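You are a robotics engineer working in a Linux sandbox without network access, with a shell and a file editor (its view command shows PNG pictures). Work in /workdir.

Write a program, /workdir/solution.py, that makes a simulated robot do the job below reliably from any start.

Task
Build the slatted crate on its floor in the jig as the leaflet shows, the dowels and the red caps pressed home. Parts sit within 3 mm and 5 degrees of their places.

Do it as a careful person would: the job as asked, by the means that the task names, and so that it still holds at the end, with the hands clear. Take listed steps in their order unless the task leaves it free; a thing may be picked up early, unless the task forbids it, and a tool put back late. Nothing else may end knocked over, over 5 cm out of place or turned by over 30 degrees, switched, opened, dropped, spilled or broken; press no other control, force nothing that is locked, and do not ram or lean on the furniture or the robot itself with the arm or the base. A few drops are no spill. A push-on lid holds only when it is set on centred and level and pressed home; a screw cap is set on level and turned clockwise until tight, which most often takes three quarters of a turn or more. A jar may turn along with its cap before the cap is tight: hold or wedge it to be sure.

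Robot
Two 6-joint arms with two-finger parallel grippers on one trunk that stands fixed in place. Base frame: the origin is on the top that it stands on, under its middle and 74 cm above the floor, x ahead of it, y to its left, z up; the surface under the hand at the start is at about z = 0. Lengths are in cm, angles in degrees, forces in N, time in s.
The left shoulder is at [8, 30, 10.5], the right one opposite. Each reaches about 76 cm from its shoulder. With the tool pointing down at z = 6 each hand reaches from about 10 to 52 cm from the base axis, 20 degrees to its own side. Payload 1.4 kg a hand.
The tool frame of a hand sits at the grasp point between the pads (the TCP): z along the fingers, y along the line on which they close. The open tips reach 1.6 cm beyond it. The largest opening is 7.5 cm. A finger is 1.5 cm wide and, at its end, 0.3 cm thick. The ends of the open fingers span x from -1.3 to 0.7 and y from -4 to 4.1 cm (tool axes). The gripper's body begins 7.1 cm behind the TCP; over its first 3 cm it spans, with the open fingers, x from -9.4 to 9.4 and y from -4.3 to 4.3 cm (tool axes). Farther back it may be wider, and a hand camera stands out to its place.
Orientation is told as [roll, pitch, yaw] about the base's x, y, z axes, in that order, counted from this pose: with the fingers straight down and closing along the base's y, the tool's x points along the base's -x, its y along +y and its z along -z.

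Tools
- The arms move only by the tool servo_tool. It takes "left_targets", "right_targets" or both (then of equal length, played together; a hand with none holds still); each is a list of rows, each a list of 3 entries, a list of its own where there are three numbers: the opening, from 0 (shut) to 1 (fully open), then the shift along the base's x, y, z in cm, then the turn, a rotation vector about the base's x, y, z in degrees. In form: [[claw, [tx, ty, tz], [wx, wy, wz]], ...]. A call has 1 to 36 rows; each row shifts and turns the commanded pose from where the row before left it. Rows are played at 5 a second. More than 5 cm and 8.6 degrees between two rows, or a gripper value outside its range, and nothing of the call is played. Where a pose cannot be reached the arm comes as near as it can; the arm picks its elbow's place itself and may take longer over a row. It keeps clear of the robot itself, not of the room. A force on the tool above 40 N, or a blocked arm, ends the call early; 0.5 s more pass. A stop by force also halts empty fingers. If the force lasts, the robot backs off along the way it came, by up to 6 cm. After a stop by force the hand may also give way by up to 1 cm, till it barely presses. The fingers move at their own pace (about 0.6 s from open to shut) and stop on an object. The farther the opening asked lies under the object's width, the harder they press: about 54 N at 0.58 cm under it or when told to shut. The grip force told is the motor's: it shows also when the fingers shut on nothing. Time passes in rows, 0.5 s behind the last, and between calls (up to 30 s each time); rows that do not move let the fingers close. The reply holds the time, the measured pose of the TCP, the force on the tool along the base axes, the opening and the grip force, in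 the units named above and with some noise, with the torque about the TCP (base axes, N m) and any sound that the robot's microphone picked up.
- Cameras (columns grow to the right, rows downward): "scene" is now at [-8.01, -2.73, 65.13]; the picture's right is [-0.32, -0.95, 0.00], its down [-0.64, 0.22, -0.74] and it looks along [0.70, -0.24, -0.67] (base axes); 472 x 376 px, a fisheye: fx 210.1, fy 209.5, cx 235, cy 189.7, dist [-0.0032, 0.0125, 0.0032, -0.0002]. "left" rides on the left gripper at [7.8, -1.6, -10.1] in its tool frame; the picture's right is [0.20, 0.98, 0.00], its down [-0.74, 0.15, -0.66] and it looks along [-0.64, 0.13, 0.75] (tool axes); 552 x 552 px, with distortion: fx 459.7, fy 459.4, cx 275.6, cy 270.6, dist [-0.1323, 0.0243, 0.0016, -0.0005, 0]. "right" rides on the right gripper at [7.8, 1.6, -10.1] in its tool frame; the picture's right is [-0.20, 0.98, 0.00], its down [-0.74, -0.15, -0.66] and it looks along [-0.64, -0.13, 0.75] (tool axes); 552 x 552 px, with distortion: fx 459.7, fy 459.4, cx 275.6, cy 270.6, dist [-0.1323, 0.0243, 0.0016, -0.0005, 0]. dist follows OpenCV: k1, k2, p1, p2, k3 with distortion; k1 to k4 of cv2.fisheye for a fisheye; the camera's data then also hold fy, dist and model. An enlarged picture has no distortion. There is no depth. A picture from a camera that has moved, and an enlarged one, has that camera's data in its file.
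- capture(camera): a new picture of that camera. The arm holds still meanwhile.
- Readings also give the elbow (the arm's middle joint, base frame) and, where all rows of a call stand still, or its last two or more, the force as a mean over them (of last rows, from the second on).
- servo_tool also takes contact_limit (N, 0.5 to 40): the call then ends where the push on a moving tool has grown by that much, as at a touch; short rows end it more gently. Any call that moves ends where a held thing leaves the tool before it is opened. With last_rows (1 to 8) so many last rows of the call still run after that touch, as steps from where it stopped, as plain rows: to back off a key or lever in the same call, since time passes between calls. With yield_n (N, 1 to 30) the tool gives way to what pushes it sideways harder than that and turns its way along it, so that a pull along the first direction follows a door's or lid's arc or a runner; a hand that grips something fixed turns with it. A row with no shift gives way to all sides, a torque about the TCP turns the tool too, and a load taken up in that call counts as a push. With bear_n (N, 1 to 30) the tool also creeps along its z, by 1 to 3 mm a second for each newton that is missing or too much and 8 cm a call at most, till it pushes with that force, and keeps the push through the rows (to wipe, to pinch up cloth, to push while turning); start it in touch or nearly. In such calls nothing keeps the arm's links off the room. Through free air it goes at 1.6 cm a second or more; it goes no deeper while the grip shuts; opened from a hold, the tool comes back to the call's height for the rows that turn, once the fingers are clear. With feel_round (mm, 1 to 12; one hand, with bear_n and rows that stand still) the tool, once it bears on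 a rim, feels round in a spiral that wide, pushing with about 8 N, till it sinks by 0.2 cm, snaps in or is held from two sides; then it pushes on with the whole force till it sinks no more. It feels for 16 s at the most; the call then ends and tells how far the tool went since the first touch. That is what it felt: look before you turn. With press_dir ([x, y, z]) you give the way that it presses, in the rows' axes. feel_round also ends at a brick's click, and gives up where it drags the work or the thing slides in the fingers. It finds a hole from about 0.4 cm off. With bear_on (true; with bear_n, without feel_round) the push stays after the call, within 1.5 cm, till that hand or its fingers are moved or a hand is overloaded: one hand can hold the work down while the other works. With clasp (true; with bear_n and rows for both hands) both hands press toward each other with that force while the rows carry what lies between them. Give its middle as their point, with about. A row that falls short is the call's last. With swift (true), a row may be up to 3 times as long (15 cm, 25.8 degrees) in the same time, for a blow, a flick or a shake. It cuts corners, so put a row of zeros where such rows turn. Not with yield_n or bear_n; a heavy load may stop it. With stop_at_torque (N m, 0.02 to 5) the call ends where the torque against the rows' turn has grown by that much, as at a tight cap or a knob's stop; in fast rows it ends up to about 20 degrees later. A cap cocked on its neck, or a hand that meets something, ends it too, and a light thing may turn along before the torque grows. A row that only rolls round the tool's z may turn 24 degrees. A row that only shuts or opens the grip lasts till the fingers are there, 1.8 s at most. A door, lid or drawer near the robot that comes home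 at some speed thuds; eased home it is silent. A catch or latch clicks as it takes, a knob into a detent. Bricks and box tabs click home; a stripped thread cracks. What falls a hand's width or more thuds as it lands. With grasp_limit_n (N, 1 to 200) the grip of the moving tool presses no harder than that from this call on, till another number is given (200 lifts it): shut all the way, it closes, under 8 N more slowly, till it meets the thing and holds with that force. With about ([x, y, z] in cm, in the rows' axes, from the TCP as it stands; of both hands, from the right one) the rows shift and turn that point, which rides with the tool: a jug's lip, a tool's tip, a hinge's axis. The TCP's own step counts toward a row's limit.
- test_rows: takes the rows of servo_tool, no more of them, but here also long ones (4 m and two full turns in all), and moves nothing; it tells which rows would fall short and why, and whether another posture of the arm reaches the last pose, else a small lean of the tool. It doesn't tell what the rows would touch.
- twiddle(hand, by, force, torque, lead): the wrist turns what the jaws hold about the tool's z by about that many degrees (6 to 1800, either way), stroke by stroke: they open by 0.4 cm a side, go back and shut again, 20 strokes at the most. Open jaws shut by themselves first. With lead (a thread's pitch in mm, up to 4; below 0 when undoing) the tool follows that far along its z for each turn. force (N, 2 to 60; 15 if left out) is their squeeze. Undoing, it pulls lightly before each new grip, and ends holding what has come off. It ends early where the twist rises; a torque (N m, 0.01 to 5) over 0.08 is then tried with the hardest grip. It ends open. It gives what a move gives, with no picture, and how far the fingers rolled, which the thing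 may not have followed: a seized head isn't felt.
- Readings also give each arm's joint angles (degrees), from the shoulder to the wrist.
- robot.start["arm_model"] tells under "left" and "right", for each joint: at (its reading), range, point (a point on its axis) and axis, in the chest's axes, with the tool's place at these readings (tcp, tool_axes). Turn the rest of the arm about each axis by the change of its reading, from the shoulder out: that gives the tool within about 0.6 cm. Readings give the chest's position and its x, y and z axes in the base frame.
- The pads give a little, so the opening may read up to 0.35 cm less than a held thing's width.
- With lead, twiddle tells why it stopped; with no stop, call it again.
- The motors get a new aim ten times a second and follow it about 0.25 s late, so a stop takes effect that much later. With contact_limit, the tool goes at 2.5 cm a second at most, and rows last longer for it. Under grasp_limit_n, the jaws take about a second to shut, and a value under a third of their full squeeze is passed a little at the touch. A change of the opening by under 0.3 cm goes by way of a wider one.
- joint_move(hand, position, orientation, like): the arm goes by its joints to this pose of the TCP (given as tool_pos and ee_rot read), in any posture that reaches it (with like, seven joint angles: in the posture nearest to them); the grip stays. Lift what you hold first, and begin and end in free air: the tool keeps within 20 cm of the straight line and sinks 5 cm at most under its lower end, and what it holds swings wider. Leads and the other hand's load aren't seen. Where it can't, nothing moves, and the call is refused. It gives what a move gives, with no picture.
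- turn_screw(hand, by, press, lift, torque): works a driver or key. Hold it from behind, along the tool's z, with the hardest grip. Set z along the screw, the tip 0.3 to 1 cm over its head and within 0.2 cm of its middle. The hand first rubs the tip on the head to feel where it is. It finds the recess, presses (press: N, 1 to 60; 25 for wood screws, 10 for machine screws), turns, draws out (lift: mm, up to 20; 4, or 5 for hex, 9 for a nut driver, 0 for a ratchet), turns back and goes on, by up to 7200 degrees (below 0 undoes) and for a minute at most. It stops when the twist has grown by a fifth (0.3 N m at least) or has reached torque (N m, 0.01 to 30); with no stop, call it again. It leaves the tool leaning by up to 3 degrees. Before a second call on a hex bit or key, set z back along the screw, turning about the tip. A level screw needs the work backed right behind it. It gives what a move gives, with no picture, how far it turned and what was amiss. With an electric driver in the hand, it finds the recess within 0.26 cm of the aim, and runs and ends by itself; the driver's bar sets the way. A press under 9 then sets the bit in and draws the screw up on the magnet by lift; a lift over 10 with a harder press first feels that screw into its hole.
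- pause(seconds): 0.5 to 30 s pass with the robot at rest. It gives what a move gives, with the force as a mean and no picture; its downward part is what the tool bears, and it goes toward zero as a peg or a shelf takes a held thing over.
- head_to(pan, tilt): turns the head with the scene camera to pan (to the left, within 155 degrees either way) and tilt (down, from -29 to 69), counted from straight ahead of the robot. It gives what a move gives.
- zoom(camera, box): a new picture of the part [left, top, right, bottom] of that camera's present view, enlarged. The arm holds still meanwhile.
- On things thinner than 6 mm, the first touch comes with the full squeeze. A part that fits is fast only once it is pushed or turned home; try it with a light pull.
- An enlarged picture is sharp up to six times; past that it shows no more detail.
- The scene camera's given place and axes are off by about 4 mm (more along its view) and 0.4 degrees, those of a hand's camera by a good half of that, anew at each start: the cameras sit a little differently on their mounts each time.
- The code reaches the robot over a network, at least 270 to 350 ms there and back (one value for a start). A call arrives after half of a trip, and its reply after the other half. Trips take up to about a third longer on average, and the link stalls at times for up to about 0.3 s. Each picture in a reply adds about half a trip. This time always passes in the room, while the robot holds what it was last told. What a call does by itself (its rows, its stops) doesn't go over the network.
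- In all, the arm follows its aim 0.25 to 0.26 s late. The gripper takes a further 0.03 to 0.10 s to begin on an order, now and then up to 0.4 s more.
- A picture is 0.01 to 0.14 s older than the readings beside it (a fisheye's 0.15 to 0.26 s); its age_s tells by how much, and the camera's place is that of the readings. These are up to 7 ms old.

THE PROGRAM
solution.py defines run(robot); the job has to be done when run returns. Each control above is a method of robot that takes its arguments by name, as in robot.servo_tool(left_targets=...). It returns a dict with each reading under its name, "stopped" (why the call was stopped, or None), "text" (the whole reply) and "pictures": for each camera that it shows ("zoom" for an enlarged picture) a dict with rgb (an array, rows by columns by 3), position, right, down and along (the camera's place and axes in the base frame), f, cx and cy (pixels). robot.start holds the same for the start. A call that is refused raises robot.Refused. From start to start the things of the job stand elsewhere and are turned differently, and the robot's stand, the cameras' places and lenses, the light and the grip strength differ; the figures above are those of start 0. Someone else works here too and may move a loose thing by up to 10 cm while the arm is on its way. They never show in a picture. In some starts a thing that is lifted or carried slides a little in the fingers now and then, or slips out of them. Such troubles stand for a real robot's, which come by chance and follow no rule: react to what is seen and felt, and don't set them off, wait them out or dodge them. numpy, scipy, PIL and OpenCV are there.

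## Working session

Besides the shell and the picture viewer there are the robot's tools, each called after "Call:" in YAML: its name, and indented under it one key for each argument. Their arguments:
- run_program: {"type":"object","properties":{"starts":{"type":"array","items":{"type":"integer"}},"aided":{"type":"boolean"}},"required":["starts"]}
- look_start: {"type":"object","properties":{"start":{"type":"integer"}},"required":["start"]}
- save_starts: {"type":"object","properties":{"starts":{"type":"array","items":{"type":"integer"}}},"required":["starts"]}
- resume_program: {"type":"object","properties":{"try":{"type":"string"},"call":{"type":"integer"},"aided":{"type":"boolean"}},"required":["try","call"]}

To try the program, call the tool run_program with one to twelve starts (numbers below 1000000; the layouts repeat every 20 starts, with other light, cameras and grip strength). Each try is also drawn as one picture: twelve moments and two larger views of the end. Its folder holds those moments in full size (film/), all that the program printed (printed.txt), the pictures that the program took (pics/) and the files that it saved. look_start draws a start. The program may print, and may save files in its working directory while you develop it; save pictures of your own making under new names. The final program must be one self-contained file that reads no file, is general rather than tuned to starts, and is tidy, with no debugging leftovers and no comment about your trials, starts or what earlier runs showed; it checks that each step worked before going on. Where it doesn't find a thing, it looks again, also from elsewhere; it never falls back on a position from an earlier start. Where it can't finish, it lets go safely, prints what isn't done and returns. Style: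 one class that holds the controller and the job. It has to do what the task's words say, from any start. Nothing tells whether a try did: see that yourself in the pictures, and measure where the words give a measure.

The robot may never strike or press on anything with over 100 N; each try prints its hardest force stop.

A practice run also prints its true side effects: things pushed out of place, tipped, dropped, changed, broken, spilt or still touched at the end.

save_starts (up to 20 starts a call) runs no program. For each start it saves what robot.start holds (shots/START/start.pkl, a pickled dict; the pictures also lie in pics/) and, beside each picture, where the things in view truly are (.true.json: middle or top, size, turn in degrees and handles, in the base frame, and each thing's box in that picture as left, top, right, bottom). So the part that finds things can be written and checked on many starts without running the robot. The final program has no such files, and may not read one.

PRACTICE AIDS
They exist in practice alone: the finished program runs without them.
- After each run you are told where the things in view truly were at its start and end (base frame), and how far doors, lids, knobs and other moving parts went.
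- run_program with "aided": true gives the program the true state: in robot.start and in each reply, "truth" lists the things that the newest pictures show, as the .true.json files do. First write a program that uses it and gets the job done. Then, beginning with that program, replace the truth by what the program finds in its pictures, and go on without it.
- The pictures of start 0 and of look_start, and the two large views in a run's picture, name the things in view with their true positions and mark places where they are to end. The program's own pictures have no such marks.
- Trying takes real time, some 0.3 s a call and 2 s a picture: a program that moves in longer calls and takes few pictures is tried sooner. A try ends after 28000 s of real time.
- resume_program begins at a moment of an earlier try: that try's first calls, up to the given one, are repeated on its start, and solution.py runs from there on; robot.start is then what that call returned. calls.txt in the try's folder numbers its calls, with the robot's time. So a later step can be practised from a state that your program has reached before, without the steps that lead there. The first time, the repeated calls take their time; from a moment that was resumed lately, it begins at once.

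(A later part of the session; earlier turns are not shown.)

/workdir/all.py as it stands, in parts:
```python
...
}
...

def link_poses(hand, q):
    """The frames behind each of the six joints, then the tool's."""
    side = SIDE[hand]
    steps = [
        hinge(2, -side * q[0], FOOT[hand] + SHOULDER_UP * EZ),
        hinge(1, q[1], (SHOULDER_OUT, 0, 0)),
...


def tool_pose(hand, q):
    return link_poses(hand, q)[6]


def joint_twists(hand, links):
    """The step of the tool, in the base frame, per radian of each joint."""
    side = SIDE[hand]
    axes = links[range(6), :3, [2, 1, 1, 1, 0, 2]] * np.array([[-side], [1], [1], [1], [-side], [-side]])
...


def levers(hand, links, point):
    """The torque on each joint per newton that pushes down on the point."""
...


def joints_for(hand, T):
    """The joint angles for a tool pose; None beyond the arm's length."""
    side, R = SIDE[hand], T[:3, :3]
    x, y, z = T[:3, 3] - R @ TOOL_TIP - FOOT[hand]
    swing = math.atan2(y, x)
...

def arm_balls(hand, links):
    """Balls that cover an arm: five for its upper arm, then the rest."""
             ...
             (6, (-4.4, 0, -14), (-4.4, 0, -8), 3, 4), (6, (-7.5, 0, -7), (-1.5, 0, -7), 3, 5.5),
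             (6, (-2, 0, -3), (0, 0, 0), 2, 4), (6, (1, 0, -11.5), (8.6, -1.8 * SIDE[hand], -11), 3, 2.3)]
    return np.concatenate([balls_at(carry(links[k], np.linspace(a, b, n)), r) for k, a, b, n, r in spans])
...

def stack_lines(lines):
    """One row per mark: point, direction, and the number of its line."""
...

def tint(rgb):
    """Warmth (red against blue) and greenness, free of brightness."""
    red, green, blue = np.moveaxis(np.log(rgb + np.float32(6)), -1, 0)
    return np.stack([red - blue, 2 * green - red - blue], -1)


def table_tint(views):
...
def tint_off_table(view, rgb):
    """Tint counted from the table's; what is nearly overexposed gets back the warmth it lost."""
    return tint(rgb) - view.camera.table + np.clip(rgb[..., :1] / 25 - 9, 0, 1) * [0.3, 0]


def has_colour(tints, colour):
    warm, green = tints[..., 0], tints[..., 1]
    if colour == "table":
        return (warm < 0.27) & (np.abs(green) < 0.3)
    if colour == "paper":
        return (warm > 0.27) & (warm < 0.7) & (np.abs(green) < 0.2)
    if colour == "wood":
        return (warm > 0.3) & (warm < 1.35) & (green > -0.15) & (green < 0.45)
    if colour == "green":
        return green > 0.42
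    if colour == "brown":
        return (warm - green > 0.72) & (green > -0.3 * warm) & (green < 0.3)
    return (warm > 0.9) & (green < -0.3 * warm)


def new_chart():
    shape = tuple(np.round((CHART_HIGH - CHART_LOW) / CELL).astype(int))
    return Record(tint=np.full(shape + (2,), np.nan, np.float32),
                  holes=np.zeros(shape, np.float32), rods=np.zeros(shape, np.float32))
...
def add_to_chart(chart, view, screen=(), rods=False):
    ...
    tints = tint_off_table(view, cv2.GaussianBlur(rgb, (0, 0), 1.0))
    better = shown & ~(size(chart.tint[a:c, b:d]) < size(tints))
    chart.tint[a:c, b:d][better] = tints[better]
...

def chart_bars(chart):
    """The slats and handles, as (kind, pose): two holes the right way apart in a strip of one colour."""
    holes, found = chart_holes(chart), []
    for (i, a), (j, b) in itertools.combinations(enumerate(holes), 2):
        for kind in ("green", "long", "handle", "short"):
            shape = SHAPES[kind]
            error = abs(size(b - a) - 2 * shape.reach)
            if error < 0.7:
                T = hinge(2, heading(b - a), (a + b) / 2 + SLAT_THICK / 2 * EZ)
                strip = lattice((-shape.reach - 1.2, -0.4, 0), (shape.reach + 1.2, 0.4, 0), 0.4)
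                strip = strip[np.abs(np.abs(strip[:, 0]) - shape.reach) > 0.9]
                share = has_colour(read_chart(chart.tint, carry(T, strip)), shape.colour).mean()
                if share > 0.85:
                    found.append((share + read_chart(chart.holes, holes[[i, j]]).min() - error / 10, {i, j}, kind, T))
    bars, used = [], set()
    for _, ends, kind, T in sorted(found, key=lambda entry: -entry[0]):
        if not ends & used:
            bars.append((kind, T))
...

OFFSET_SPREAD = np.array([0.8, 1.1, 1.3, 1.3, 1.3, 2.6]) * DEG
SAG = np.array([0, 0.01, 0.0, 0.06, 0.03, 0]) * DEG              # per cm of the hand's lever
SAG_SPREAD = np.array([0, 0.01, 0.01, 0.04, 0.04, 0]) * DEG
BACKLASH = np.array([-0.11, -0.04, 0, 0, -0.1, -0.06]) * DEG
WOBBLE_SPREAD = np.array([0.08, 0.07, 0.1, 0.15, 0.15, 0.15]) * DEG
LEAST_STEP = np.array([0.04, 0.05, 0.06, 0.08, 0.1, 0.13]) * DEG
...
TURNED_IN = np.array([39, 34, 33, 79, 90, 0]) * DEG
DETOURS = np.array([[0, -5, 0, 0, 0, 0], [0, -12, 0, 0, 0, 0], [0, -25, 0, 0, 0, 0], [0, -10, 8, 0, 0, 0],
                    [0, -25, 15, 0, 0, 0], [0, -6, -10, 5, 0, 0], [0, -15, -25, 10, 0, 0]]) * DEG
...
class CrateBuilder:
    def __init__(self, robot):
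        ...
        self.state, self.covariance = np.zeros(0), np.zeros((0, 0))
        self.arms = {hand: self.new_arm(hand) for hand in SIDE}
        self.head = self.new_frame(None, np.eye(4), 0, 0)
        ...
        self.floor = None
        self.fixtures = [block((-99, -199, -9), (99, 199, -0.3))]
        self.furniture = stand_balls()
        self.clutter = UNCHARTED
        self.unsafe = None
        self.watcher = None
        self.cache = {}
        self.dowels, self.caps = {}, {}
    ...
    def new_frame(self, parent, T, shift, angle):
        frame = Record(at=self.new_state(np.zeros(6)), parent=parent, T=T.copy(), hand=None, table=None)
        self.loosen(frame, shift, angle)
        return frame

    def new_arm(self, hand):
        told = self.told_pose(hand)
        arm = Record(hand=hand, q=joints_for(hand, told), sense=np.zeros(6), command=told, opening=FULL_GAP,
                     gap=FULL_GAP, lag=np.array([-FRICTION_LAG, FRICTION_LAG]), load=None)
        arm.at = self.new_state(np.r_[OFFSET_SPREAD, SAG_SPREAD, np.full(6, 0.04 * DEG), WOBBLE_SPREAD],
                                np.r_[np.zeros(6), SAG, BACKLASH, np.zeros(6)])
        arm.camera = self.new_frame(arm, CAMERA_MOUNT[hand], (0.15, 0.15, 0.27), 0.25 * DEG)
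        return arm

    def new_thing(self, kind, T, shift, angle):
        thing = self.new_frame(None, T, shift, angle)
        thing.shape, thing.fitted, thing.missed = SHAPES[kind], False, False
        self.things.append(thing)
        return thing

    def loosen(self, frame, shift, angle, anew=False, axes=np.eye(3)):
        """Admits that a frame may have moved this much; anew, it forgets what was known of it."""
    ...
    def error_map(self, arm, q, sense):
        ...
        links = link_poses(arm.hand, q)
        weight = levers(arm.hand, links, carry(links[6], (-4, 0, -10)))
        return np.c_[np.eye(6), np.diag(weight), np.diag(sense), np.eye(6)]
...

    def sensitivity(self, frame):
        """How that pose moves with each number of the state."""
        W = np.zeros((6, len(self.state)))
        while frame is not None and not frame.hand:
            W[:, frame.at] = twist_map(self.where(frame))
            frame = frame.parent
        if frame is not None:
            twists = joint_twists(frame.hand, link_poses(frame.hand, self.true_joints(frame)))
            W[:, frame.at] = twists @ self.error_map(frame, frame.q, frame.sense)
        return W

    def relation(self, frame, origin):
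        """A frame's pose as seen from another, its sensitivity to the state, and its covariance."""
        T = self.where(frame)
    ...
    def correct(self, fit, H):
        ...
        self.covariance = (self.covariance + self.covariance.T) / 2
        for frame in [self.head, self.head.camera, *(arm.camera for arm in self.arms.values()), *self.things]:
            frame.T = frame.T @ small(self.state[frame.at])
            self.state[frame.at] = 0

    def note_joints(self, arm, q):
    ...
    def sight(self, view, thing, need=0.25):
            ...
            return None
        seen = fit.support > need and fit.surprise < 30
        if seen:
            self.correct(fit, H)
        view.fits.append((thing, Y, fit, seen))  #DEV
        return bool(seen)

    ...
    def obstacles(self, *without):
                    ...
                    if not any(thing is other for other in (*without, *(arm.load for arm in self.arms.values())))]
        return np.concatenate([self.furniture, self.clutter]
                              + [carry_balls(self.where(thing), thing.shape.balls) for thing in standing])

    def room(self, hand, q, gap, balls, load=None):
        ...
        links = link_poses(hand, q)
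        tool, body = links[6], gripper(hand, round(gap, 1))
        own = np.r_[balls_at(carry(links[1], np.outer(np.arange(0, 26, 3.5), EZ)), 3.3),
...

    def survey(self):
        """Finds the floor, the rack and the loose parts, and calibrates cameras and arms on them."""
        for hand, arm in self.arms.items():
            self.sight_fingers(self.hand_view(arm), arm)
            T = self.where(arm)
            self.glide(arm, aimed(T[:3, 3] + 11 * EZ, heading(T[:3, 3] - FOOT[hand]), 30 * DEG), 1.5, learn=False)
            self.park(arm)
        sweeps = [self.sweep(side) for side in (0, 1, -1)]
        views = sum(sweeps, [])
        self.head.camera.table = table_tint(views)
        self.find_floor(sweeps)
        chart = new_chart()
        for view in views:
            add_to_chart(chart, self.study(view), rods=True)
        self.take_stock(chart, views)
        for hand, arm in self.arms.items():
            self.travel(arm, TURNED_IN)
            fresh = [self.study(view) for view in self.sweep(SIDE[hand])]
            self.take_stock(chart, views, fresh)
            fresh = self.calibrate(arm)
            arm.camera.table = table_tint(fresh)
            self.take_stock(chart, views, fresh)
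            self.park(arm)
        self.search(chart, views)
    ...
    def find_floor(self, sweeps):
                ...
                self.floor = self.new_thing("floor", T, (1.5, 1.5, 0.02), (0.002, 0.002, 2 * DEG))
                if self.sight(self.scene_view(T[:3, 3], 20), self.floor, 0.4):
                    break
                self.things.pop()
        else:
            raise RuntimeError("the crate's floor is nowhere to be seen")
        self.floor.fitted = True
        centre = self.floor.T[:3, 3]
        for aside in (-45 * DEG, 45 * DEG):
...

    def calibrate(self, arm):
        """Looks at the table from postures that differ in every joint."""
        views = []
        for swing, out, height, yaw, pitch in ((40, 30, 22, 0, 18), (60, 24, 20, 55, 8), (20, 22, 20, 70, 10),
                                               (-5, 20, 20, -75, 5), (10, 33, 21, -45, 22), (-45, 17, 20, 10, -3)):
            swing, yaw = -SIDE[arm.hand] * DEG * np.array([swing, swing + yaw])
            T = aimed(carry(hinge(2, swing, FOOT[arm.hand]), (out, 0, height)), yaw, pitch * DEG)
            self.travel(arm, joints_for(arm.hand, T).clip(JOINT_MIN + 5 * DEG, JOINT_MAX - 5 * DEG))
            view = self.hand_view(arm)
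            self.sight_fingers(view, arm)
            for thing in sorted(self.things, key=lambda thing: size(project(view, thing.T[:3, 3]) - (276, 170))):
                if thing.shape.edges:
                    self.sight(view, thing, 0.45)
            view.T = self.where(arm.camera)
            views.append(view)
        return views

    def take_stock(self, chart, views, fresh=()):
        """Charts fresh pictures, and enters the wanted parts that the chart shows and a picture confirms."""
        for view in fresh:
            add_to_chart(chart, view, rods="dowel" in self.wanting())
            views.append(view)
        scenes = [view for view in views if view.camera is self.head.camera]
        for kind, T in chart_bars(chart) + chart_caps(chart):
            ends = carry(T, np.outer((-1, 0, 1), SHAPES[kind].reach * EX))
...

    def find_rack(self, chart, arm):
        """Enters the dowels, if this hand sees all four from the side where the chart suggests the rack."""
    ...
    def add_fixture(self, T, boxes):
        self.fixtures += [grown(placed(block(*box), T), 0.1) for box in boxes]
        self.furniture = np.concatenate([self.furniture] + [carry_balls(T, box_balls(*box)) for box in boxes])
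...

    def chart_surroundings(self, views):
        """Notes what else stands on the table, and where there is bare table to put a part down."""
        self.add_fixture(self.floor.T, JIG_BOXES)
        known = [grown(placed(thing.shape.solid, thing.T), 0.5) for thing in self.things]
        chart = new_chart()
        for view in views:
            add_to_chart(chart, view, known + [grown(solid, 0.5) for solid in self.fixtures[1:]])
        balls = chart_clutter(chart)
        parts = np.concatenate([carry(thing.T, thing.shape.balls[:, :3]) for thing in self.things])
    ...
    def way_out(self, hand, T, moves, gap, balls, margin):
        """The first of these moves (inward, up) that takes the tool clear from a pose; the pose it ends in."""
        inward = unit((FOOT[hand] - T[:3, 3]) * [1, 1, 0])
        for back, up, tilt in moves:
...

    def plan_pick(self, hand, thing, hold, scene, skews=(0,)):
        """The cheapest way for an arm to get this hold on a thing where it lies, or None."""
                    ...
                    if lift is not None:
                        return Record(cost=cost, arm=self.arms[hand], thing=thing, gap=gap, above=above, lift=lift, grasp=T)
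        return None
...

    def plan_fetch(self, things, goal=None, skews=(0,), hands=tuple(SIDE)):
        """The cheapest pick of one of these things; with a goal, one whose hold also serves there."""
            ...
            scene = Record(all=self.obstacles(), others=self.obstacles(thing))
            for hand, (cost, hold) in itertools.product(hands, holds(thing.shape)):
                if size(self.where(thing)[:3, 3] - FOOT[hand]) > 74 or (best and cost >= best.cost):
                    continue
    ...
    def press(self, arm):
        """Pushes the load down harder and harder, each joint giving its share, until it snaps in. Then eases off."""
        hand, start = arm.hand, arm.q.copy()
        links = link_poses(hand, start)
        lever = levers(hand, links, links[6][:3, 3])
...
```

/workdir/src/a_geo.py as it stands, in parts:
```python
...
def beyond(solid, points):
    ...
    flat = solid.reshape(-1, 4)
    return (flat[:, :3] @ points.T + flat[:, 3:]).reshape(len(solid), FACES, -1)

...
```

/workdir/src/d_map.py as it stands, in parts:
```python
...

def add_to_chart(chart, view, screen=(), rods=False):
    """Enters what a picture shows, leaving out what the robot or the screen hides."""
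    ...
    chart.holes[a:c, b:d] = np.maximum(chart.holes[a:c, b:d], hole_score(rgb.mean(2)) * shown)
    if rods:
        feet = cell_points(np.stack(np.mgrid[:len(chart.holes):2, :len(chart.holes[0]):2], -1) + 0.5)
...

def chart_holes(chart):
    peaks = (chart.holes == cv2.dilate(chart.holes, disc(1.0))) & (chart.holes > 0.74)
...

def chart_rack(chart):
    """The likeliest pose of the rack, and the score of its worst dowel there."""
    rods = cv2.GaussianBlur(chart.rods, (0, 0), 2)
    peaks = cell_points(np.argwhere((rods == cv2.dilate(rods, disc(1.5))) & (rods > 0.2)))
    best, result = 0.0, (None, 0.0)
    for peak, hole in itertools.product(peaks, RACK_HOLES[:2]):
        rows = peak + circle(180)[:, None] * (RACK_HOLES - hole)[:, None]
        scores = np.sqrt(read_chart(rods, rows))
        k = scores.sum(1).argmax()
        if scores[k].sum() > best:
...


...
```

```bash
cd /workdir; cat > c18.py <<'E'
from c17 import *
N=list(D[0][3]); s=fit([n for n in N if n.startswith(('off','hys','sag','mount','wob','meas','n','base'))])
P=[]
for k,O,y,K,F in D:
    al=np.linalg.solve(sum(s[n]**2*K[n] for n in s),y)
    if len(O)>4: P.append((k[1],{n:s[n]**2*F[n].T@al for n in s if n in F and not n.startswith(('mount','hys'))}))
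for p in [(40,30,13),(40,30,5),(30,30,5),(35,10,5),(35,0,5),(25,10,5),(30,50,5)]:
    E=[]
    for h,g in P:
        T=aimed(np.array(p)*[1,SIDE[h],1],0,0); C=T@CAMERA_MOUNT[h]; _,F,_=feats(dict(hand=h,q=joints_for(h,T),sense=np.zeros(6),C=C))
        U=C@small(sum(F[n]@g[n] for n in g))@inverse(CAMERA_MOUNT[h]); E.append(np.r_[(U-T)[:3,3]*10,turn_vector(U[:3,:3]@T[:3,:3].T)/DEG])
    print(p,np.mean(E,0),np.std(E,0))
for n in P[0][1]: print(n,np.mean([g[n] for h,g in P],0),np.std([g[n] for h,g in P],0),end='; ')
E
python c18.py; grep -n "link_poses(\|joints_for(\|tool_pose(\|joint_twists(\|levers(\|arm_balls(" src/[e-z]*.py | wc -l
```

```text
-3896.9 {'basep': 6.67, 'baser': 0.77, 'hys1': 0.15, 'hys2': 0.02, 'hys4': 0.02, 'hys5': 0.09, 'hys6': 0.03, 'meas': 1.05, 'mountp': 1.82, 'mountr': 0.16, 'np': 0.17, 'nr': 0.02, 'off1': 0.35, 'off2': 0.34, 'off3': 0.46, 'off4': 2.39, 'off5': 1.24, 'off6': 2.43, 'sag2': 0.12, 'sag4': 0.33, 'sag5': 0.65, 'sag6': 1.19, 'wob1': 0.08, 'wob2': 0.02, 'wob5': 0.03, 'wob6': 0.02}
(40, 30, 13) [-0.59 -0.27  0.79 -0.15  0.24  0.96] [0.68 0.82 1.13 1.19 2.3  2.31]
(40, 30, 5) [-0.2  -0.24  0.81 -0.15  0.24  0.96] [0.75 0.75 1.13 1.19 2.3  2.31]
(30, 30, 5) [-0.2  -0.28  0.38 -0.15  0.14  0.96] [0.8  1.08 1.11 1.19 2.3  2.31]
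(35, 10, 5) [ 0.44 -1.5  -0.33 -0.45  0.08  0.96] [1.54 5.5  1.13 1.53 2.18 2.31]
(35, 0, 5) [ 1.   -1.81 -1.45 -0.53 -0.02  0.96] [2.67 7.16 1.31 1.84 2.03 2.31]
(25, 10, 5) [ 0.8  -1.85 -1.04 -0.51 -0.11  0.96] [2.48 6.84 1.29 1.76 2.06 2.31]
(30, 50, 5) [ 0.48  1.29 -0.55  0.24 -0.06  0.96] [2.15 6.2  1.47 1.98 1.86 2.31]
off1 [-0.03] [0.35]; off2 [0.15] [0.22]; sag2 [0.1] [0.03]; off3 [0.21] [0.25]; sag3 [0.] [0.]; off4 [0.55] [2.29]; sag4 [0.25] [0.15]; off5 [-0.04] [1.28]; sag5 [0.52] [0.22]; off6 [-1.04] [2.29]; sag6 [0.46] [0.65]; basep [ 4.53  0.85 -1.99] [10.02  2.56  2.03]; baser [ 0.02 -1.  ] [0.17 0.33]; 40
```

```bash
cd /workdir
python - <<'E'
from ed import *
import re
sub('a_','''def link_poses(hand, q):
    """The frames behind each of the six joints, then the tool's."""
    side = SIDE[hand]
    steps = [
        hinge(2, -side * q[0], FOOT[hand] + SHOULDER_UP * EZ),''','''def link_poses(arm, q):
    """The frames behind each of the six joints, then the tool's."""
    side = SIDE[arm.hand]
    steps = [
        arm.parent.T @ hinge(2, -side * q[0], SHOULDER_UP * EZ),''')
sub('a_','''def tool_pose(hand, q):
    return link_poses(hand, q)[6]''','''def tool_pose(arm, q):
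    return link_poses(arm, q)[6]''')
sub('a_','''def joint_twists(hand, links):
    """The step of the tool, in the base frame, per radian of each joint."""
    side = SIDE[hand]''','''def joint_twists(arm, links):
    """The step of the tool, in the base frame, per radian of each joint."""
    side = SIDE[arm.hand]''')
sub('a_','def levers(hand,','def levers(arm,'); sub('a_','joint_twists(hand, links)','joint_twists(arm, links)')
sub('a_','''def joints_for(hand, T):
    """The joint angles for a tool pose; None beyond the arm's length."""
    side, R = SIDE[hand], T[:3, :3]
    x, y, z = T[:3, 3] - R @ TOOL_TIP - FOOT[hand]''','''def joints_for(arm, T):
    """The joint angles for a tool pose; None beyond the arm's length."""
    side, foot = SIDE[arm.hand], arm.parent.T
    R = foot[:3, :3].T @ T[:3, :3]
    x, y, z = (T[:3, 3] - foot[:3, 3]) @ foot[:3, :3] - R @ TOOL_TIP''')
sub('a_','def arm_balls(hand, links):','def arm_balls(arm, links):'); sub('a_','-1.8 * SIDE[hand]','-1.8 * SIDE[arm.hand]')
for f in ('k_model','l_move','m_look','n_handle','p_job','z_dev'):
    p=f'/workdir/src/{f}.py'; s=open(p).read()
    F='link_poses|joints_for|tool_pose|joint_twists|levers|arm_balls|self.room|self.posture|self.way_out|self.plan_pick|self.plan_place'
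    s=re.sub(r'\b('+F+r')\((\s*)((?:p\.)?\w+)\.hand,',r'\1(\2\3,',s)
    s=re.sub(r'\b('+F+r')\(hand,',r'\1(arm,',s)
    s=re.sub(r'def (room|posture|way_out|plan_pick|plan_place)\(self, hand,',r'def \1(self, arm,',s)
    open(p,'w').write(s)
sub('k_','''OFFSET_SPREAD = np.array([0.8, 1.1, 1.3, 1.3, 1.3, 2.6]) * DEG
SAG = np.array([0, 0.01, 0.0, 0.06, 0.03, 0]) * DEG              # per cm of the hand's lever
SAG_SPREAD = np.array([0, 0.01, 0.01, 0.04, 0.04, 0]) * DEG
BACKLASH = np.array([-0.11, -0.04, 0, 0, -0.1, -0.06]) * DEG
WOBBLE_SPREAD = np.array([0.08, 0.07, 0.1, 0.15, 0.15, 0.15]) * DEG''','''FOOT_TILT = -1.0 * DEG
OFFSET_SPREAD = np.array([0.45, 0.4, 0.5, 2.6, 1.5, 2.7]) * DEG
SAG = np.array([0, 0.012, 0.0, 0.033, 0.06, 0.07]) * DEG          # per cm of the hand's lever
SAG_SPREAD = np.array([0, 0.006, 0.008, 0.02, 0.025, 0.08]) * DEG
BACKLASH = np.array([-0.14, -0.02, 0, 0, -0.09, -0.04]) * DEG
WOBBLE_SPREAD = np.array([0.09, 0.04, 0.05, 0.09, 0.09, 0.09]) * DEG''')
put('k_','new_arm','''
    def new_arm(self, hand):
        """An arm as it truly stands; under `told` it is as its motors take it to be."""
        start, told = self.told_pose(hand), Record(hand=hand, parent=Record(T=pose(p=FOOT[hand])))
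        foot = self.new_frame(None, hinge(1, FOOT_TILT, FOOT[hand]), (2, 1, 0.5), (0.25 * DEG, 0.45 * DEG, 0))
        arm = Record(hand=hand, told=told, parent=foot, q=joints_for(told, start), sense=np.zeros(6), command=start,
                     opening=FULL_GAP, gap=FULL_GAP, lag=np.array([-FRICTION_LAG, FRICTION_LAG]), load=None)
        arm.at = self.new_state(np.r_[OFFSET_SPREAD, SAG_SPREAD, np.full(6, 0.04 * DEG), WOBBLE_SPREAD],
                                np.r_[np.zeros(6), SAG, BACKLASH, np.zeros(6)])
        arm.camera = self.new_frame(arm, CAMERA_MOUNT[hand], (0.15, 0.15, 0.3), 0.22 * DEG)
        self.pin(arm, None, start, 0.15, 10.0)
        return arm
''')
sub('k_','''        self.arms = {hand''','''        self.frames = []
        self.arms = {hand''')
sub('k_','''        self.loosen(frame, shift, angle)
        return frame''','''        self.loosen(frame, shift, angle)
        self.frames.append(frame)
        return frame''')
sub('k_','carry(links[6], (-4, 0, -10))','carry(links[6], (-3, 0, -10))')
put('k_','sensitivity','''
    def sensitivity(self, frame):
        """How that pose moves with each number of the state."""
        W = np.zeros((6, len(self.state)))
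        while frame is not None:
            if frame.hand:
                twists = joint_twists(frame, link_poses(frame, self.true_joints(frame)))
                W[:, frame.at] = twists @ self.error_map(frame, frame.q, frame.sense)
            else:
                W[:, frame.at] = twist_map(self.where(frame))
            frame = frame.parent
        return W
''')
sub('k_','''        for frame in [self.head, self.head.camera, *(arm.camera for arm in self.arms.values()), *self.things]:
            frame.T = frame.T @ small(self.state[frame.at])
            self.state[frame.at] = 0
''','''        for frame in self.frames:
            frame.T = frame.T @ small(self.state[frame.at])
            self.state[frame.at] = 0

    def pin(self, frame, origin, T, shift, angle):
        """Corrects the model by a frame's pose T as seen from another, known within this shift and angle."""
        Y, H, _ = self.relation(frame, origin)
        rows = np.diag(1 / np.repeat([shift, angle], 3))
        self.correct(Record(rows=rows, target=rows @ as_step(inverse(Y) @ T)), H)
''')
sub('k_','seen = fit.support > need and fit.surprise < 30','seen = fit.support > need and fit.surprise < 30 and (thing.fitted or ends_agree(thing.shape, fit))')
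sub('c_','''def stack_lines(''','''def ends_agree(shape, fit):
    """False if a bar's fit rests on its sides alone while one of its ends should be in view."""
    crosswise = np.abs(fit.marks[:, 3]) < 0.8
    ends = [fit.hits[crosswise & (end * fit.marks[:, 0] > shape.reach - 1)] for end in (1, -1)]
    return not shape.reach or all(len(hits) < 14 or hits.mean() > 0.2 for hits in ends)


def stack_lines(''')
# told kinematics
sub('l_','joints_for(arm, self.told_pose(arm.hand))','joints_for(arm.told, self.told_pose(arm.hand))')
sub('l_','joints_for(arm, arm.command)','joints_for(arm.told, arm.command)'); sub('l_','tool_pose(arm, command)','tool_pose(arm.told, command)')
sub('l_','gripper(hand, round(gap, 1))','gripper(arm.hand, round(gap, 1))')
sub('m_','joints_for(arm, view.told','joints_for(arm.told, view.told')
sub('p_','''        hand, start = arm.hand, arm.q.copy()
        links = link_poses(arm, start)''','''        hand, told, start = arm.hand, arm.told, arm.q.copy()
        links = link_poses(told, start)''')
sub('p_','joints_for(arm, shifted(links[6]','joints_for(told, shifted(links[6]'); sub('p_','tool_pose(arm, rest + lag','tool_pose(told, rest + lag'); sub('p_','tool_pose(arm, rest + arm','tool_pose(told, rest + arm')
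sub('p_','- tool_pose(arm, arm.q)','- tool_pose(told, arm.q)'); sub('p_','(tool_pose(arm, arm.q)','(tool_pose(told, arm.q)')
sub('n_','(FOOT[hand] - T','(FOOT[arm.hand] - T'); sub('n_','arm=self.arms[hand], thing','arm=arm, thing')
sub('n_',', skews=(0,), hands=tuple(SIDE))',', skews=(0,))'); sub('n_','for hand, (cost, hold) in itertools.product(hands,','for arm, (cost, hold) in itertools.product(self.arms.values(),'); sub('n_','- FOOT[hand]) > 74','- FOOT[arm.hand]) > 74')
# colours and detection
put('d_','tint','''
def tint(rgb):
    """Warmth (red against blue), greenness and brightness, all as logarithms."""
    red, green, blue = np.moveaxis(np.log(rgb + np.float32(6)), -1, 0)
    return np.stack([red - blue, 2 * green - red - blue, green], -1)
''')
sub('d_','* [0.3, 0]','* [0.3, 0, 0]')
put('d_','has_colour','''
def has_colour(tints, colour):
    warm, green, bright = np.moveaxis(tints, -1, 0)
    if colour == "table":
        return (warm < 0.27) & (np.abs(green) < 0.3)
    if colour == "paper":
        return (warm > 0.27) & (warm < 0.7) & (np.abs(green) < 0.2)
    if colour == "wood":
        return (warm + np.clip(bright, 0, 0.4) / 3 > 0.33) & (np.abs(green - 0.15) < 0.3) & (warm - green - bright < 0.8)
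    if colour == "green":
        return green > 0.42
    if colour == "brown":
        return (warm > 0.6) & (green > -0.3 * warm) & (green < 0.3) & (warm - green - bright > 0.8)
    return (warm > 0.8) & (green < -0.3 * warm)
''')
sub('d_','shape + (2,)','shape + (3,)')
sub('d_','~(size(chart.tint[a:c, b:d]) < size(tints))','~(size(chart.tint[a:c, b:d, :2]) < size(tints[..., :2]))')
put('d_','chart_bars','''
def chart_bars(chart):
    """Likely slats and handles as (kind, pose), the likeliest first: a hole at the end of a strip of one colour."""
    rays, roundness, found = circle(240), cv2.dilate(chart.holes, disc(0.3)), []
    for hole, kind in itertools.product(chart_holes(chart), ("green", "long", "handle", "short")):
        shape = SHAPES[kind]
        strip = lattice((1, -0.6, 0), (2 * shape.reach - 1, 0.6, 0), 0.6)
        points = hole + rays[:, None] * strip[:, :1] + np.cross(EZ, rays)[:, None] * strip[:, 1:2]
        share = has_colour(read_chart(chart.tint, points), shape.colour).mean(1)
        far_hole = np.clip(read_chart(roundness, hole + 2 * shape.reach * rays) - 0.55, 0, 1)
        k = (ndimage.gaussian_filter1d(share, 2, mode="wrap") + far_hole).argmax()
        score = share[k] + far_hole[k] + read_chart(chart.holes, hole)
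        if score > 1.75 and share[k] > 0.6 and (kind != "short" or far_hole[k] > 0.15):
            centre = hole + shape.reach * rays[k] + SLAT_THICK / 2 * EZ
            found.append((score, kind, hinge(2, heading(rays[k]), centre)))
    return [entry[1:] for entry in sorted(found, key=lambda entry: -entry[0])]
''')
E
grep -n "hand\b" src/[l-p]_*.py | grep -v '\.hand\|"""\|def ' | head -30
```

```text
src/m_look.py:57:        mounts = [hinge(2, spin) @ hinge(0, -11 * DEG) @ inverse(CAMERA_MOUNT[hand]) for spin in np.arange(12) * 30 * DEG]
src/m_look.py:66:            line = target - carry(tool_pose(arm, q), CAMERA_MOUNT[hand][:3, 3])
src/m_look.py:75:            camera = tool @ CAMERA_MOUNT[hand]
src/m_look.py:77:            own = np.r_[placed(gripper(hand, FULL_GAP).solid[:-2], tool), arm_solid(link_poses(arm, q))[:2]]
src/m_look.py:113:        for hand, arm in self.arms.items():
src/m_look.py:116:            self.glide(arm, aimed(T[:3, 3] + 11 * EZ, heading(T[:3, 3] - FOOT[hand]), 30 * DEG), 1.5, learn=False)
src/m_look.py:126:        for hand, arm in self.arms.items():
src/m_look.py:128:            fresh = [self.study(view) for view in self.sweep(SIDE[hand])]
src/n_handle.py:187:            return 3 * entry[0] + abs(size(p - FOOT[taker]) - 34) + abs(size(p - FOOT[hand]) - 36) / 2 - 6 * radial
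src/p_job.py:79:            self.say("  press", force, snapped, (tool_pose(told, arm.q) - links[6])[:3, 3] * 10, self.reading[hand + "_wrist_force"], (arm.q - rest) / DEG)  #DEV
```

```bash
cd /workdir; python - <<'E'
from ed import *
put('c_','stack_lines','''
def shown_marks(view, Y, lines, screen):
    """Point, direction and line number of each mark that is in the picture and not behind the screen."""
    marks = np.concatenate([np.c_[line, np.full(len(line), k)] for k, line in enumerate(lines)])
    marks = marks[in_frame(view, pixels(view, carry(Y, marks[:, :3])))]
    return marks[~hidden(screen, np.zeros(3), carry(Y, marks[:, :3]))]
''')
put('k_','sight','''
    def attend(self, view):
        """Turns to a picture, and frees what was worked out from the last one."""
        if view.camera is self.head.camera:
            self.head.T = view.told
        if view.cache is not self.cache:
            self.cache.clear()
            self.cache = view.cache

    def solids(self, margin, without=None):
        things = [placed(thing.shape.solid, self.where(thing)) for thing in self.things if thing is not without]
        return grown(np.concatenate(things + self.fixtures), margin)

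    def sight(self, view, thing, need=0.25):
        """Corrects the model by what a picture shows of a thing.

        True if it was seen, False if it is missing, None if the picture can't tell.
        """
        self.attend(view)
        Y, H, covariance = self.relation(thing, view.camera)
        if not in_frame(view, pixels(view, carry(Y, thing.shape.balls[::5, :3]))).any():
            return None
        screen = placed(np.r_[view.screen, self.solids(0.11, thing)], inverse(self.where(view.camera)))

        def marks_at(Y):
            eye = inverse(Y)[:3, 3]
            marks = shown_marks(view, Y, outline(thing.shape, eye, view.focal[0]), screen)
            return marks[~hidden(thing.shape.solid, eye, marks[:, :3], -0.03)] if thing.shape.edges else marks

        fit = fit_outline(view, Y, covariance, marks_at)
        if fit is None:
            return None
        seen = fit.support > need and fit.surprise < 30 and (thing.fitted or ends_agree(thing.shape, fit))
        if seen:
            self.correct(fit, H)
            self.update_view(view)
        view.fits.append((thing, Y, fit, seen))  #DEV
        return bool(seen)

    def update_view(self, view):
        T = self.where(view.camera)
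        if view.camera.parent.hand:
            view.screen = placed(view.screen, T @ inverse(view.T))
        view.T = T

    def register(self, view):
        """Places a camera roughly, by all things in its picture at once. False if they don't fit."""
        self.attend(view)
        Y, H, covariance = self.relation(self.floor, view.camera)

        def marks_at(Y):
            lines = []
            for thing in self.things:
                T = inverse(self.floor.T) @ self.where(thing)
                lines += [np.c_[carry(T, line[:, :3]), line[:, 3:] @ T[:3, :3].T]
                          for line in outline(thing.shape, inverse(Y @ T)[:3, 3], view.focal[0])]
            return shown_marks(view, Y, lines, placed(view.screen, inverse(view.T)))

        fit = fit_outline(view, Y, covariance, marks_at)
        if fit is None or fit.support < 0.5 or len(fit.marks) < 80:
            return False
        self.correct(Record(rows=fit.rows / 12, target=fit.target / 12), H)
        self.update_view(view)
        return True
''')
sub('k_','''            self.correct(fit, H)
        return fit.support > 0.4''','''            self.correct(fit, H)
            view.T = self.where(view.camera)
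            view.screen = self.robot_screen(view.camera)''')
sub('k_','''    def loosen(self''','''    def forget(self, thing):
        self.things = [other for other in self.things if other is not thing]
        self.frames = [frame for frame in self.frames if frame is not thing]
        if thing.at.stop == len(self.state):
            rest = slice(thing.at.start)
            self.state, self.covariance = self.state[rest], self.covariance[rest, rest]

    def loosen(self''')
sub('k_','(99, 199, -0.3)','(99, 199, -0.6)')
sub('k_','''        self.unsafe = None
''','''        self.unsafe = None
        self.album = []
''')
sub('m_','grown(placed(block(*box), T), 0.1) for','placed(block(*box), T) for')
put('m_','survey','''
    def survey(self):
        """Finds the floor, the rack and the loose parts, and calibrates cameras and arms on them."""
        for hand, arm in self.arms.items():
            self.sight_fingers(self.hand_view(arm), arm)
            T = self.where(arm)
            self.glide(arm, aimed(T[:3, 3] + 11 * EZ, heading(T[:3, 3] - FOOT[hand]), 30 * DEG), 1.5, learn=False)
            self.park(arm)
        sweeps = [self.sweep(side) for side in (0, 1, -1)]
        self.head.camera.table = table_tint(sum(sweeps, []))
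        self.find_floor(sweeps)
        for view in sum(sweeps, []):
            self.take_stock(view)
        for hand, arm in self.arms.items():
            self.travel(arm, TURNED_IN)
            for view in self.sweep(SIDE[hand]):
                self.take_stock(view)
            self.calibrate(arm)
            self.park(arm)
        self.find_rack()
        self.search(self.floor.T[:3, 3], 60)
        self.chart_surroundings()
''')
sub('m_','''                    break
                self.things.pop()''','''                    break
                self.forget(self.floor)''')
sub('m_','self.sight(self.scene_view(T[:3, 3], 20), self.floor, 0.4)','self.sight(self.scene_view(T[:3, 3], 20), self.floor, 0.5)')
sub('m_','''        self.floor.fitted = True
''','''        self.floor.fitted = True
''')
put('m_','calibrate','''
    def calibrate(self, arm):
        """Looks at the table from postures that differ in every joint, then at the floor if that showed too little."""
        views = []

        def look():
            views.append(self.hand_view(arm))
            self.sight_fingers(views[-1], arm)
            arm.camera.table = table_tint(views)
            if self.register(views[-1]) or sum(view.camera is arm.camera for view in self.album) > 1:
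                self.take_stock(views[-1])

        for swing, out, height, yaw, pitch in CALIBRATION_POSES:
            swing, yaw = -SIDE[arm.hand] * DEG * np.array([swing, swing + yaw])
            T = aimed(carry(hinge(2, swing, FOOT[arm.hand]), (out, 0, height)), yaw, pitch * DEG)
            self.travel(arm, joints_for(arm, T).clip(JOINT_MIN + 7 * DEG, JOINT_MAX - 7 * DEG))
            look()
        for crosswise in np.array([90, 0, 45, 135]) * DEG:
            if sum(view.camera is arm.camera for view in self.album) > 2:
                return
            if self.post(arm, self.on_floor(SOCKETS), crosswise=crosswise):
                look()
        raise RuntimeError(f"the {arm.hand} hand's camera doesn't show the parts")
''')
sub('k_','''DETOURS =''','''CALIBRATION_POSES = [(40, 30, 22, 0, 18), (60, 24, 20, 55, 8), (20, 22, 20, 70, 10),
                     (-5, 20, 20, -75, 5), (10, 33, 21, -45, 22), (-45, 17, 20, 10, -3)]
DETOURS =''')
put('m_','take_stock','''
    def take_stock(self, view):
        """Studies a picture, keeps it, and enters the wanted parts that it shows."""
        self.album.append(self.study(view))
        if self.wanting() - {"dowel"}:
            chart, camera = new_chart(), view.T
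            add_to_chart(chart, view, [self.solids(0.0)])
            for kind, T in chart_bars(chart) + chart_caps(chart):
                self.try_part(view, kind, T, camera)

    def try_part(self, view, kind, T, camera):
        """Enters a wanted part that seems to lie at T to a camera at that pose, if its outline fits there."""
        if kind in self.wanting() and clearance(self.solids(0.0), carry_balls(T, SHAPES[kind].balls)) > -0.9:
            thing = self.new_thing(kind, T, 0, 0)
            self.loosen(thing, (3, 3, 0.01), (0.001, 0.001, 10 * DEG), axes=T[:3, :3].T)
            self.pin(thing, view.camera, inverse(camera) @ T, 0.4, 2.5 * DEG)
            if not self.sight(view, thing, 0.5):
                self.forget(thing)
''')
put('m_','find_rack','''
    def find_rack(self):
        """Enters the dowels, once a hand sees all four from the side where the pictures suggest a row of rods."""
        chart = new_chart()
        for view in self.album:
            add_rods(chart, view)
        for attempt in range(6):
            T = chart_rack(chart)
            if T is None:
                break
            feet = carry(T, np.outer(RACK_HOLES, EX) + RACK_FOOT * EZ)
            arm = self.nearest_arms(T[:3, 3])[attempt % 3 // 2]
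            self.park(self.arms[OTHER[arm.hand]])
            if not self.post(arm, np.r_[feet + 4 * EZ, feet + 13 * EZ], (28, 36), (25, 35, 45),
                             heading(T[:3, 0]) + attempt * (-1) ** attempt * 15 * DEG):
                continue
            view = self.hand_view(arm)
            self.take_stock(view)
            add_rods(chart, view)
            T = chart_rack(chart)
            dowels = [self.new_thing("dowel", pose(p=carry(T, (x, 0, RACK_FOOT))), (0.4, 0.4, 0.02), (0.03, 0.03, 0))
                      for x in RACK_HOLES]
            if sum(bool(self.sight(view, dowel, 0.45)) for dowel in dowels) > 2:
                self.study(self.scene_view(T[:3, 3] + 7 * EZ, 16))
                T[:2, 3] = np.mean([carry(dowel.T, 2 * EZ) for dowel in dowels], 0)[:2]
                self.add_fixture(T, [RACK_BOX])
                return
            for dowel in reversed(dowels):
                self.forget(dowel)
        raise RuntimeError("the dowels are nowhere to be seen")
''')
put('m_','search','''
    def search(self, centre, spread):
        """Looks with the hands for what is still wanted: at stray holes and where no picture has shown the table."""
        chart, charted, looked = new_chart(), 0, []
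        spots = lattice((-4, -80, 1), (64, 80, 1), 4)
        for _ in range(12):
            if not self.wanting():
                return
            for view in self.album[charted:]:
                add_to_chart(chart, view, [self.solids(0.2)])
            charted = len(self.album)
            around = spots[:, None] + lattice((-4, -4, 0), (4, 4, 0), 2)
            tints = read_chart(chart.tint, around)
            known = KDTree(self.obstacles()[:-len(self.clutter), :2]).query(around[..., :2])[0] < 2.5
            worth = 6 * np.clip(read_chart(cv2.dilate(chart.holes, disc(3)), spots) - 0.72, 0, 1)
            worth += (np.isnan(tints[..., 0]) & ~known).mean(1) - size(spots - centre) / spread
            worth -= sum(3 * (size(spots - spot) < 10) for spot in (*looked, *FOOT.values(), self.floor.T[:3, 3]))
            looked.append(spots[worth.argmax()])
            for arm in self.nearest_arms(looked[-1]):
                self.park(self.arms[OTHER[arm.hand]])
                if self.post(arm, looked[-1] + lattice((-12, -12, 0), (12, 12, 0), 4), (30, 37, 45), (45, 60, 75)):
                    self.take_stock(self.hand_view(arm))
                    break
        if self.wanting():
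            raise RuntimeError("parts are missing: " + ", ".join(sorted(self.wanting())))
''')
sub('l_','''        return np.concatenate([self.furniture, self.clutter]
                              + [carry_balls(self.where(thing), thing.shape.balls) for thing in standing])''','''        parts = [carry_balls(self.where(thing), thing.shape.balls) for thing in standing]
        return np.concatenate(parts + [self.furniture, self.clutter])''')
sub('m_','def chart_surroundings(self, views)','def chart_surroundings(self)')
sub('m_','''        known = [grown(placed(thing.shape.solid, thing.T), 0.5) for thing in self.things]
        chart = new_chart()
        for view in views:
            add_to_chart(chart, view, known + [grown(solid, 0.5) for solid in self.fixtures[1:]])
''','''        chart = new_chart()
        while self.album:
            add_to_chart(chart, self.album.pop(), [self.solids(0.5)])
''')
sub('d_','screen=(), rods=False','screen=()')
s=open('src/d_map.py').read(); a=s.index('    if rods:'); b=s.index('def chart_holes')
s=s[:a]+'''

def add_rods(chart, view):
    """Enters where a picture may show a dowel that stands in the rack."""
    feet = cell_points(np.stack(np.mgrid[:len(chart.holes):2, :len(chart.holes[0]):2], -1) + 0.5)
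    shown = in_frame(view, project(view, feet + 9 * EZ)) & (unit(view.T[:3, 3] - feet - 13 * EZ)[..., 2] > 0.25)
    score = np.zeros(shown.shape)
    score[shown] = rod_score(view, feet[shown])
    chart.rods += cv2.dilate(score.repeat(2, 0).repeat(2, 1), disc(0.5))
    view.cache.clear()


'''+s[b:]
open('src/d_map.py','w').write(s)
put('d_','chart_rack','''
def chart_rack(chart):
    """The likeliest pose of the rack: four rods in a row."""
    rods = cv2.GaussianBlur(chart.rods, (0, 0), 2)
    peaks = cell_points(np.argwhere((rods == cv2.dilate(rods, disc(1.5))) & (rods > 0.2)))
    best, T = 0.0, None
    for peak, hole in itertools.product(peaks, RACK_HOLES[:2]):
        rows = peak + circle(180)[:, None] * (RACK_HOLES - hole)[:, None]
        scores = np.sqrt(read_chart(rods, rows)).sum(1)
        k = scores.argmax()
        if scores[k] > best:
            best, T = scores[k], hinge(2, 2 * k * DEG, rows[k].mean(0))
    return T
''')
E
cat > c19.py <<'E'
# feed a run's pictures, in order, through the new survey logic (no motion)
from c13 import *
def stream(name):
    r=Replay(name); d=Dev(r,io.StringIO()); V=[]
    for n,control,kw,rep,_ in r.L[1:]:
        rep=d.ask(control,**kw)
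        if control=='servo_tool': d.read_arm(d.arms[list(kw)[0][:-8]])
        if control=='zoom' or (control=='capture' and kw['camera']!='scene'):
            c=kw['camera']; yield d,d.adopt(list(rep['pictures'].values())[0],d.head.camera if c=='scene' else d.arms[c].camera)
def survey(name):
    V=[]; found={}
    for d,v in stream(name):
        V.append(v); k=len(V); arm=v.camera.parent
        if k<3: d.sight_fingers(v,arm)
        elif k==14:
            d.head.camera.table=table_tint(V[2:13])
            for S in (V[2:5],V[5:9],V[9:13]):
                ch=new_chart()
                for u in S: add_to_chart(ch,u)
                T=chart_floor(ch)
                if T is not None: break
            d.floor=d.new_thing("floor", T, (1.5, 1.5, 0.02), (0.002, 0.002, 2 * DEG)); assert d.sight(v,d.floor,.5); d.floor.fitted=True
        elif k in(15,16):
            d.study(v)
            if k==16:
                for u in V[2:13]: d.take_stock(u)
        elif k>16:
            own=[u for u in V[2:] if u.name==v.name]
            if arm.hand and len(own)<=6:
                d.sight_fingers(v,arm); arm.camera.table=table_tint(own); v.reg=d.register(v)
                if not(v.reg or sum(u.camera is arm.camera for u in d.album)>1): continue
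            d.take_stock(v)
        for t in d.things:
            if not hasattr(t,'k'): t.k=k
    return d,V
if __name__=='__main__':
  for name in sys.argv[1:]:
    t0=time.time(); d,V=survey(name); T=[x for x in alltruth(name) if x[0]!='dowel']; used=set(); E=[]
    for t in d.things[1:]:
        c=[(size(t.T[:2,3]-x['centre'][:2]),i) for i,(k,x) in enumerate(T) if k==t.shape.name]
        if c and min(c)[0]<1: used.add(min(c)[1]); E.append(min(c)[0])
        elif t.shape.name!='cap' or len(T)==16: print('   FALSE',t.shape.name,t.T[:2,3],t.k)
    for i,(k,x) in enumerate(T):
        if i not in used: print('   MISS',k,x['centre'],x['yaw'])
    F=[(v.n,t.shape.name,f,s) for v in V for t,Y,f,s in v.fits if any(t is x for x in d.things)]
    print(name,'err',round(np.mean(E),2),round(max(E),2),d.wanting(),'late',[(t.shape.name,t.k) for t in d.things if t.k>16],'reg',''.join(str(int(v.reg)) for v in V if hasattr(v,'reg')),'surprise',np.percentile([f.surprise for n,k,f,s in F if s],[50,95,100]),'rej',[(t.shape.name[0],round(f.support*100)) for v in V for t,Y,f,s in v.fits if not any(t is x for x in d.things)],'X',[(n,k[0],round(f.support*100),len(f.marks)) for n,k,f,s in F if not s],round(time.time()-t0))
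E
python c19.py 011_start0 011_start1 011_start2 012_start3 012_start104 012_start105  > o1.txt & python c19.py  012_start107 012_start10 012_start11 012_start12 012_start113 012_start115 > o2.txt; wait; cat o1.txt o2.txt | grep -v '^end'
```

```text
Traceback (most recent call last):
  File "/workdir/c19.py", line 38, in <module>
    t0=time.time(); d,V=survey(name); T=[x for x in alltruth(name) if x[0]!='dowel']; used=set(); E=[]
                        ~~~~~~^^^^^^
  File "/workdir/c19.py", line 14, in survey
    if k<3: d.sight_fingers(v,arm)
            ~~~~~~~~~~~~~~~^^^^^^^
  File "/workdir/all.py", line 1119, in sight_fingers
    fit = fit_outline(view, Y, covariance, lambda Y: stack_lines(finger_outline()))
  File "/workdir/all.py", line 551, in fit_outline
    marks = marks_at(Y)
  File "/workdir/all.py", line 1119, in <lambda>
    fit = fit_outline(view, Y, covariance, lambda Y: stack_lines(finger_outline()))
                                                     ^^^^^^^^^^^
NameError: name 'stack_lines' is not defined
Traceback (most recent call last):
  File "/workdir/c19.py", line 38, in <module>
    t0=time.time(); d,V=survey(name); T=[x for x in alltruth(name) if x[0]!='dowel']; used=set(); E=[]
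                        ~~~~~~^^^^^^
  File "/workdir/c19.py", line 14, in survey
    if k<3: d.sight_fingers(v,arm)
            ~~~~~~~~~~~~~~~^^^^^^^
  File "/workdir/all.py", line 1119, in sight_fingers
    fit = fit_outline(view, Y, covariance, lambda Y: stack_lines(finger_outline()))
  File "/workdir/all.py", line 551, in fit_outline
    marks = marks_at(Y)
  File "/workdir/all.py", line 1119, in <lambda>
    fit = fit_outline(view, Y, covariance, lambda Y: stack_lines(finger_outline()))
                                                     ^^^^^^^^^^^
NameError: name 'stack_lines' is not defined
```

```bash
cd /workdir; python - <<'E'
from ed import *
sub('k_','lambda Y: stack_lines(finger_outline())','lambda Y: shown_marks(view, Y, finger_outline(), view.screen[:0])')
E
cat > s19.sh <<'E'
python c19.py 011_start0 011_start1 011_start2 012_start3 012_start104 012_start105  > o1.txt 2>&1 & python c19.py  012_start107 012_start10 012_start11 012_start12 012_start113 012_start115 > o2.txt 2>&1; wait; cat o1.txt o2.txt | tr -d "' " | cut -c1-330 | tail -40
E
sh s19.sh
```

```text
fit=fit_outline(view,Y,covariance,lambdaY:shown_marks(view,Y,finger_outline(),view.screen[:0]))
File"/workdir/all.py",line551,infit_outline
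marks=marks_at(Y)
File"/workdir/all.py",line1119,in<lambda>
fit=fit_outline(view,Y,covariance,lambdaY:shown_marks(view,Y,finger_outline(),view.screen[:0]))
~~~~~~~~~~~^^^^^^^^^^^^^^^^^^^^^^^^^^^^^^^^^^^^^^^^^^^^
File"/workdir/all.py",line591,inshown_marks
returnmarks[~hidden(screen,np.zeros(3),carry(Y,marks[:,:3]))]
~~~~~~^^^^^^^^^^^^^^^^^^^^^^^^^^^^^^^^^^^^^^^^^^^^^
File"/workdir/all.py",line151,inhidden
at_eye,at_point=beyond(solid,eye[None])-margin,beyond(solid,points)-margin
~~~~~~^^^^^^^^^^^^^^^^^^
File"/workdir/all.py",line137,inbeyond
return(flat[:,:3]@points.T+flat[:,3:]).reshape(len(solid),FACES,-1)
~~~~~~~~~~~~~~~~~~~~~~~~~~~~~~~~~~~~~~~~~~~~~~^^^^^^^^^^^^^^^^^^^^^^^
ValueError:cannotreshapearrayofsize0intoshape(0,8,newaxis)
Traceback(mostrecentcalllast):
File"/workdir/c19.py",line38,in<module>
t0=time.time();d,V=survey(name);T=[xforxinalltruth(name)ifx[0]!=dowel];used=set();E=[]
~~~~~~^^^^^^
File"/workdir/c19.py",line14,insurvey
ifk<3:d.sight_fingers(v,arm)
~~~~~~~~~~~~~~~^^^^^^^
File"/workdir/all.py",line1119,insight_fingers
fit=fit_outline(view,Y,covariance,lambdaY:shown_marks(view,Y,finger_outline(),view.screen[:0]))
File"/workdir/all.py",line551,infit_outline
marks=marks_at(Y)
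File"/workdir/all.py",line1119,in<lambda>
fit=fit_outline(view,Y,covariance,lambdaY:shown_marks(view,Y,finger_outline(),view.screen[:0]))
~~~~~~~~~~~^^^^^^^^^^^^^^^^^^^^^^^^^^^^^^^^^^^^^^^^^^^^
File"/workdir/all.py",line591,inshown_marks
returnmarks[~hidden(screen,np.zeros(3),carry(Y,marks[:,:3]))]
~~~~~~^^^^^^^^^^^^^^^^^^^^^^^^^^^^^^^^^^^^^^^^^^^^^
File"/workdir/all.py",line151,inhidden
at_eye,at_point=beyond(solid,eye[None])-margin,beyond(solid,points)-margin
~~~~~~^^^^^^^^^^^^^^^^^^
File"/workdir/all.py",line137,inbeyond
return(flat[:,:3]@points.T+flat[:,3:]).reshape(len(solid),FACES,-1)
~~~~~~~~~~~~~~~~~~~~~~~~~~~~~~~~~~~~~~~~~~~~~~^^^^^^^^^^^^^^^^^^^^^^^
ValueError:cannotreshapearrayofsize0intoshape(0,8,newaxis)
```

```bash
cd /workdir; sed -i 's/reshape(len(solid), FACES, -1)/reshape(len(solid), FACES, len(points))/' src/a_geo.py; sed -i 's/tail -40/grep -v "^File\\|^~\\|^^" | tail -30/' s19.sh; sh s19.sh
```

```text
011_start0err0.180.24{dowel}late[(short,36)]reg111010111111surprise[0.372.9911.46]rej[]X[]5
MISSshort[24.3,-16.8,0.8]-130.0
011_start1err0.060.12{dowel,short}late[(long,20)]reg111111111010surprise[0.42.524.31]rej[(l,32),(l,24),(l,17),(l,32)]X[]6
Traceback(mostrecentcalllast):
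t0=time.time();d,V=survey(name);T=[xforxinalltruth(name)ifx[0]!=dowel];used=set();E=[]
d.floor=d.new_thing("floor",T,(1.5,1.5,0.02),(0.002,0.002,2*DEG));assertd.sight(v,d.floor,.5);d.floor.fitted=True
thing=self.new_frame(None,T,shift,angle)
frame=Record(at=self.new_state(np.zeros(6)),parent=parent,T=T.copy(),hand=None,table=None)
AttributeError:NoneTypeobjecthasnoattributecopy
Traceback(mostrecentcalllast):
t0=time.time();d,V=survey(name);T=[xforxinalltruth(name)ifx[0]!=dowel];used=set();E=[]
d.floor=d.new_thing("floor",T,(1.5,1.5,0.02),(0.002,0.002,2*DEG));assertd.sight(v,d.floor,.5);d.floor.fitted=True
thing=self.new_frame(None,T,shift,angle)
frame=Record(at=self.new_state(np.zeros(6)),parent=parent,T=T.copy(),hand=None,table=None)
AttributeError:NoneTypeobjecthasnoattributecopy
```

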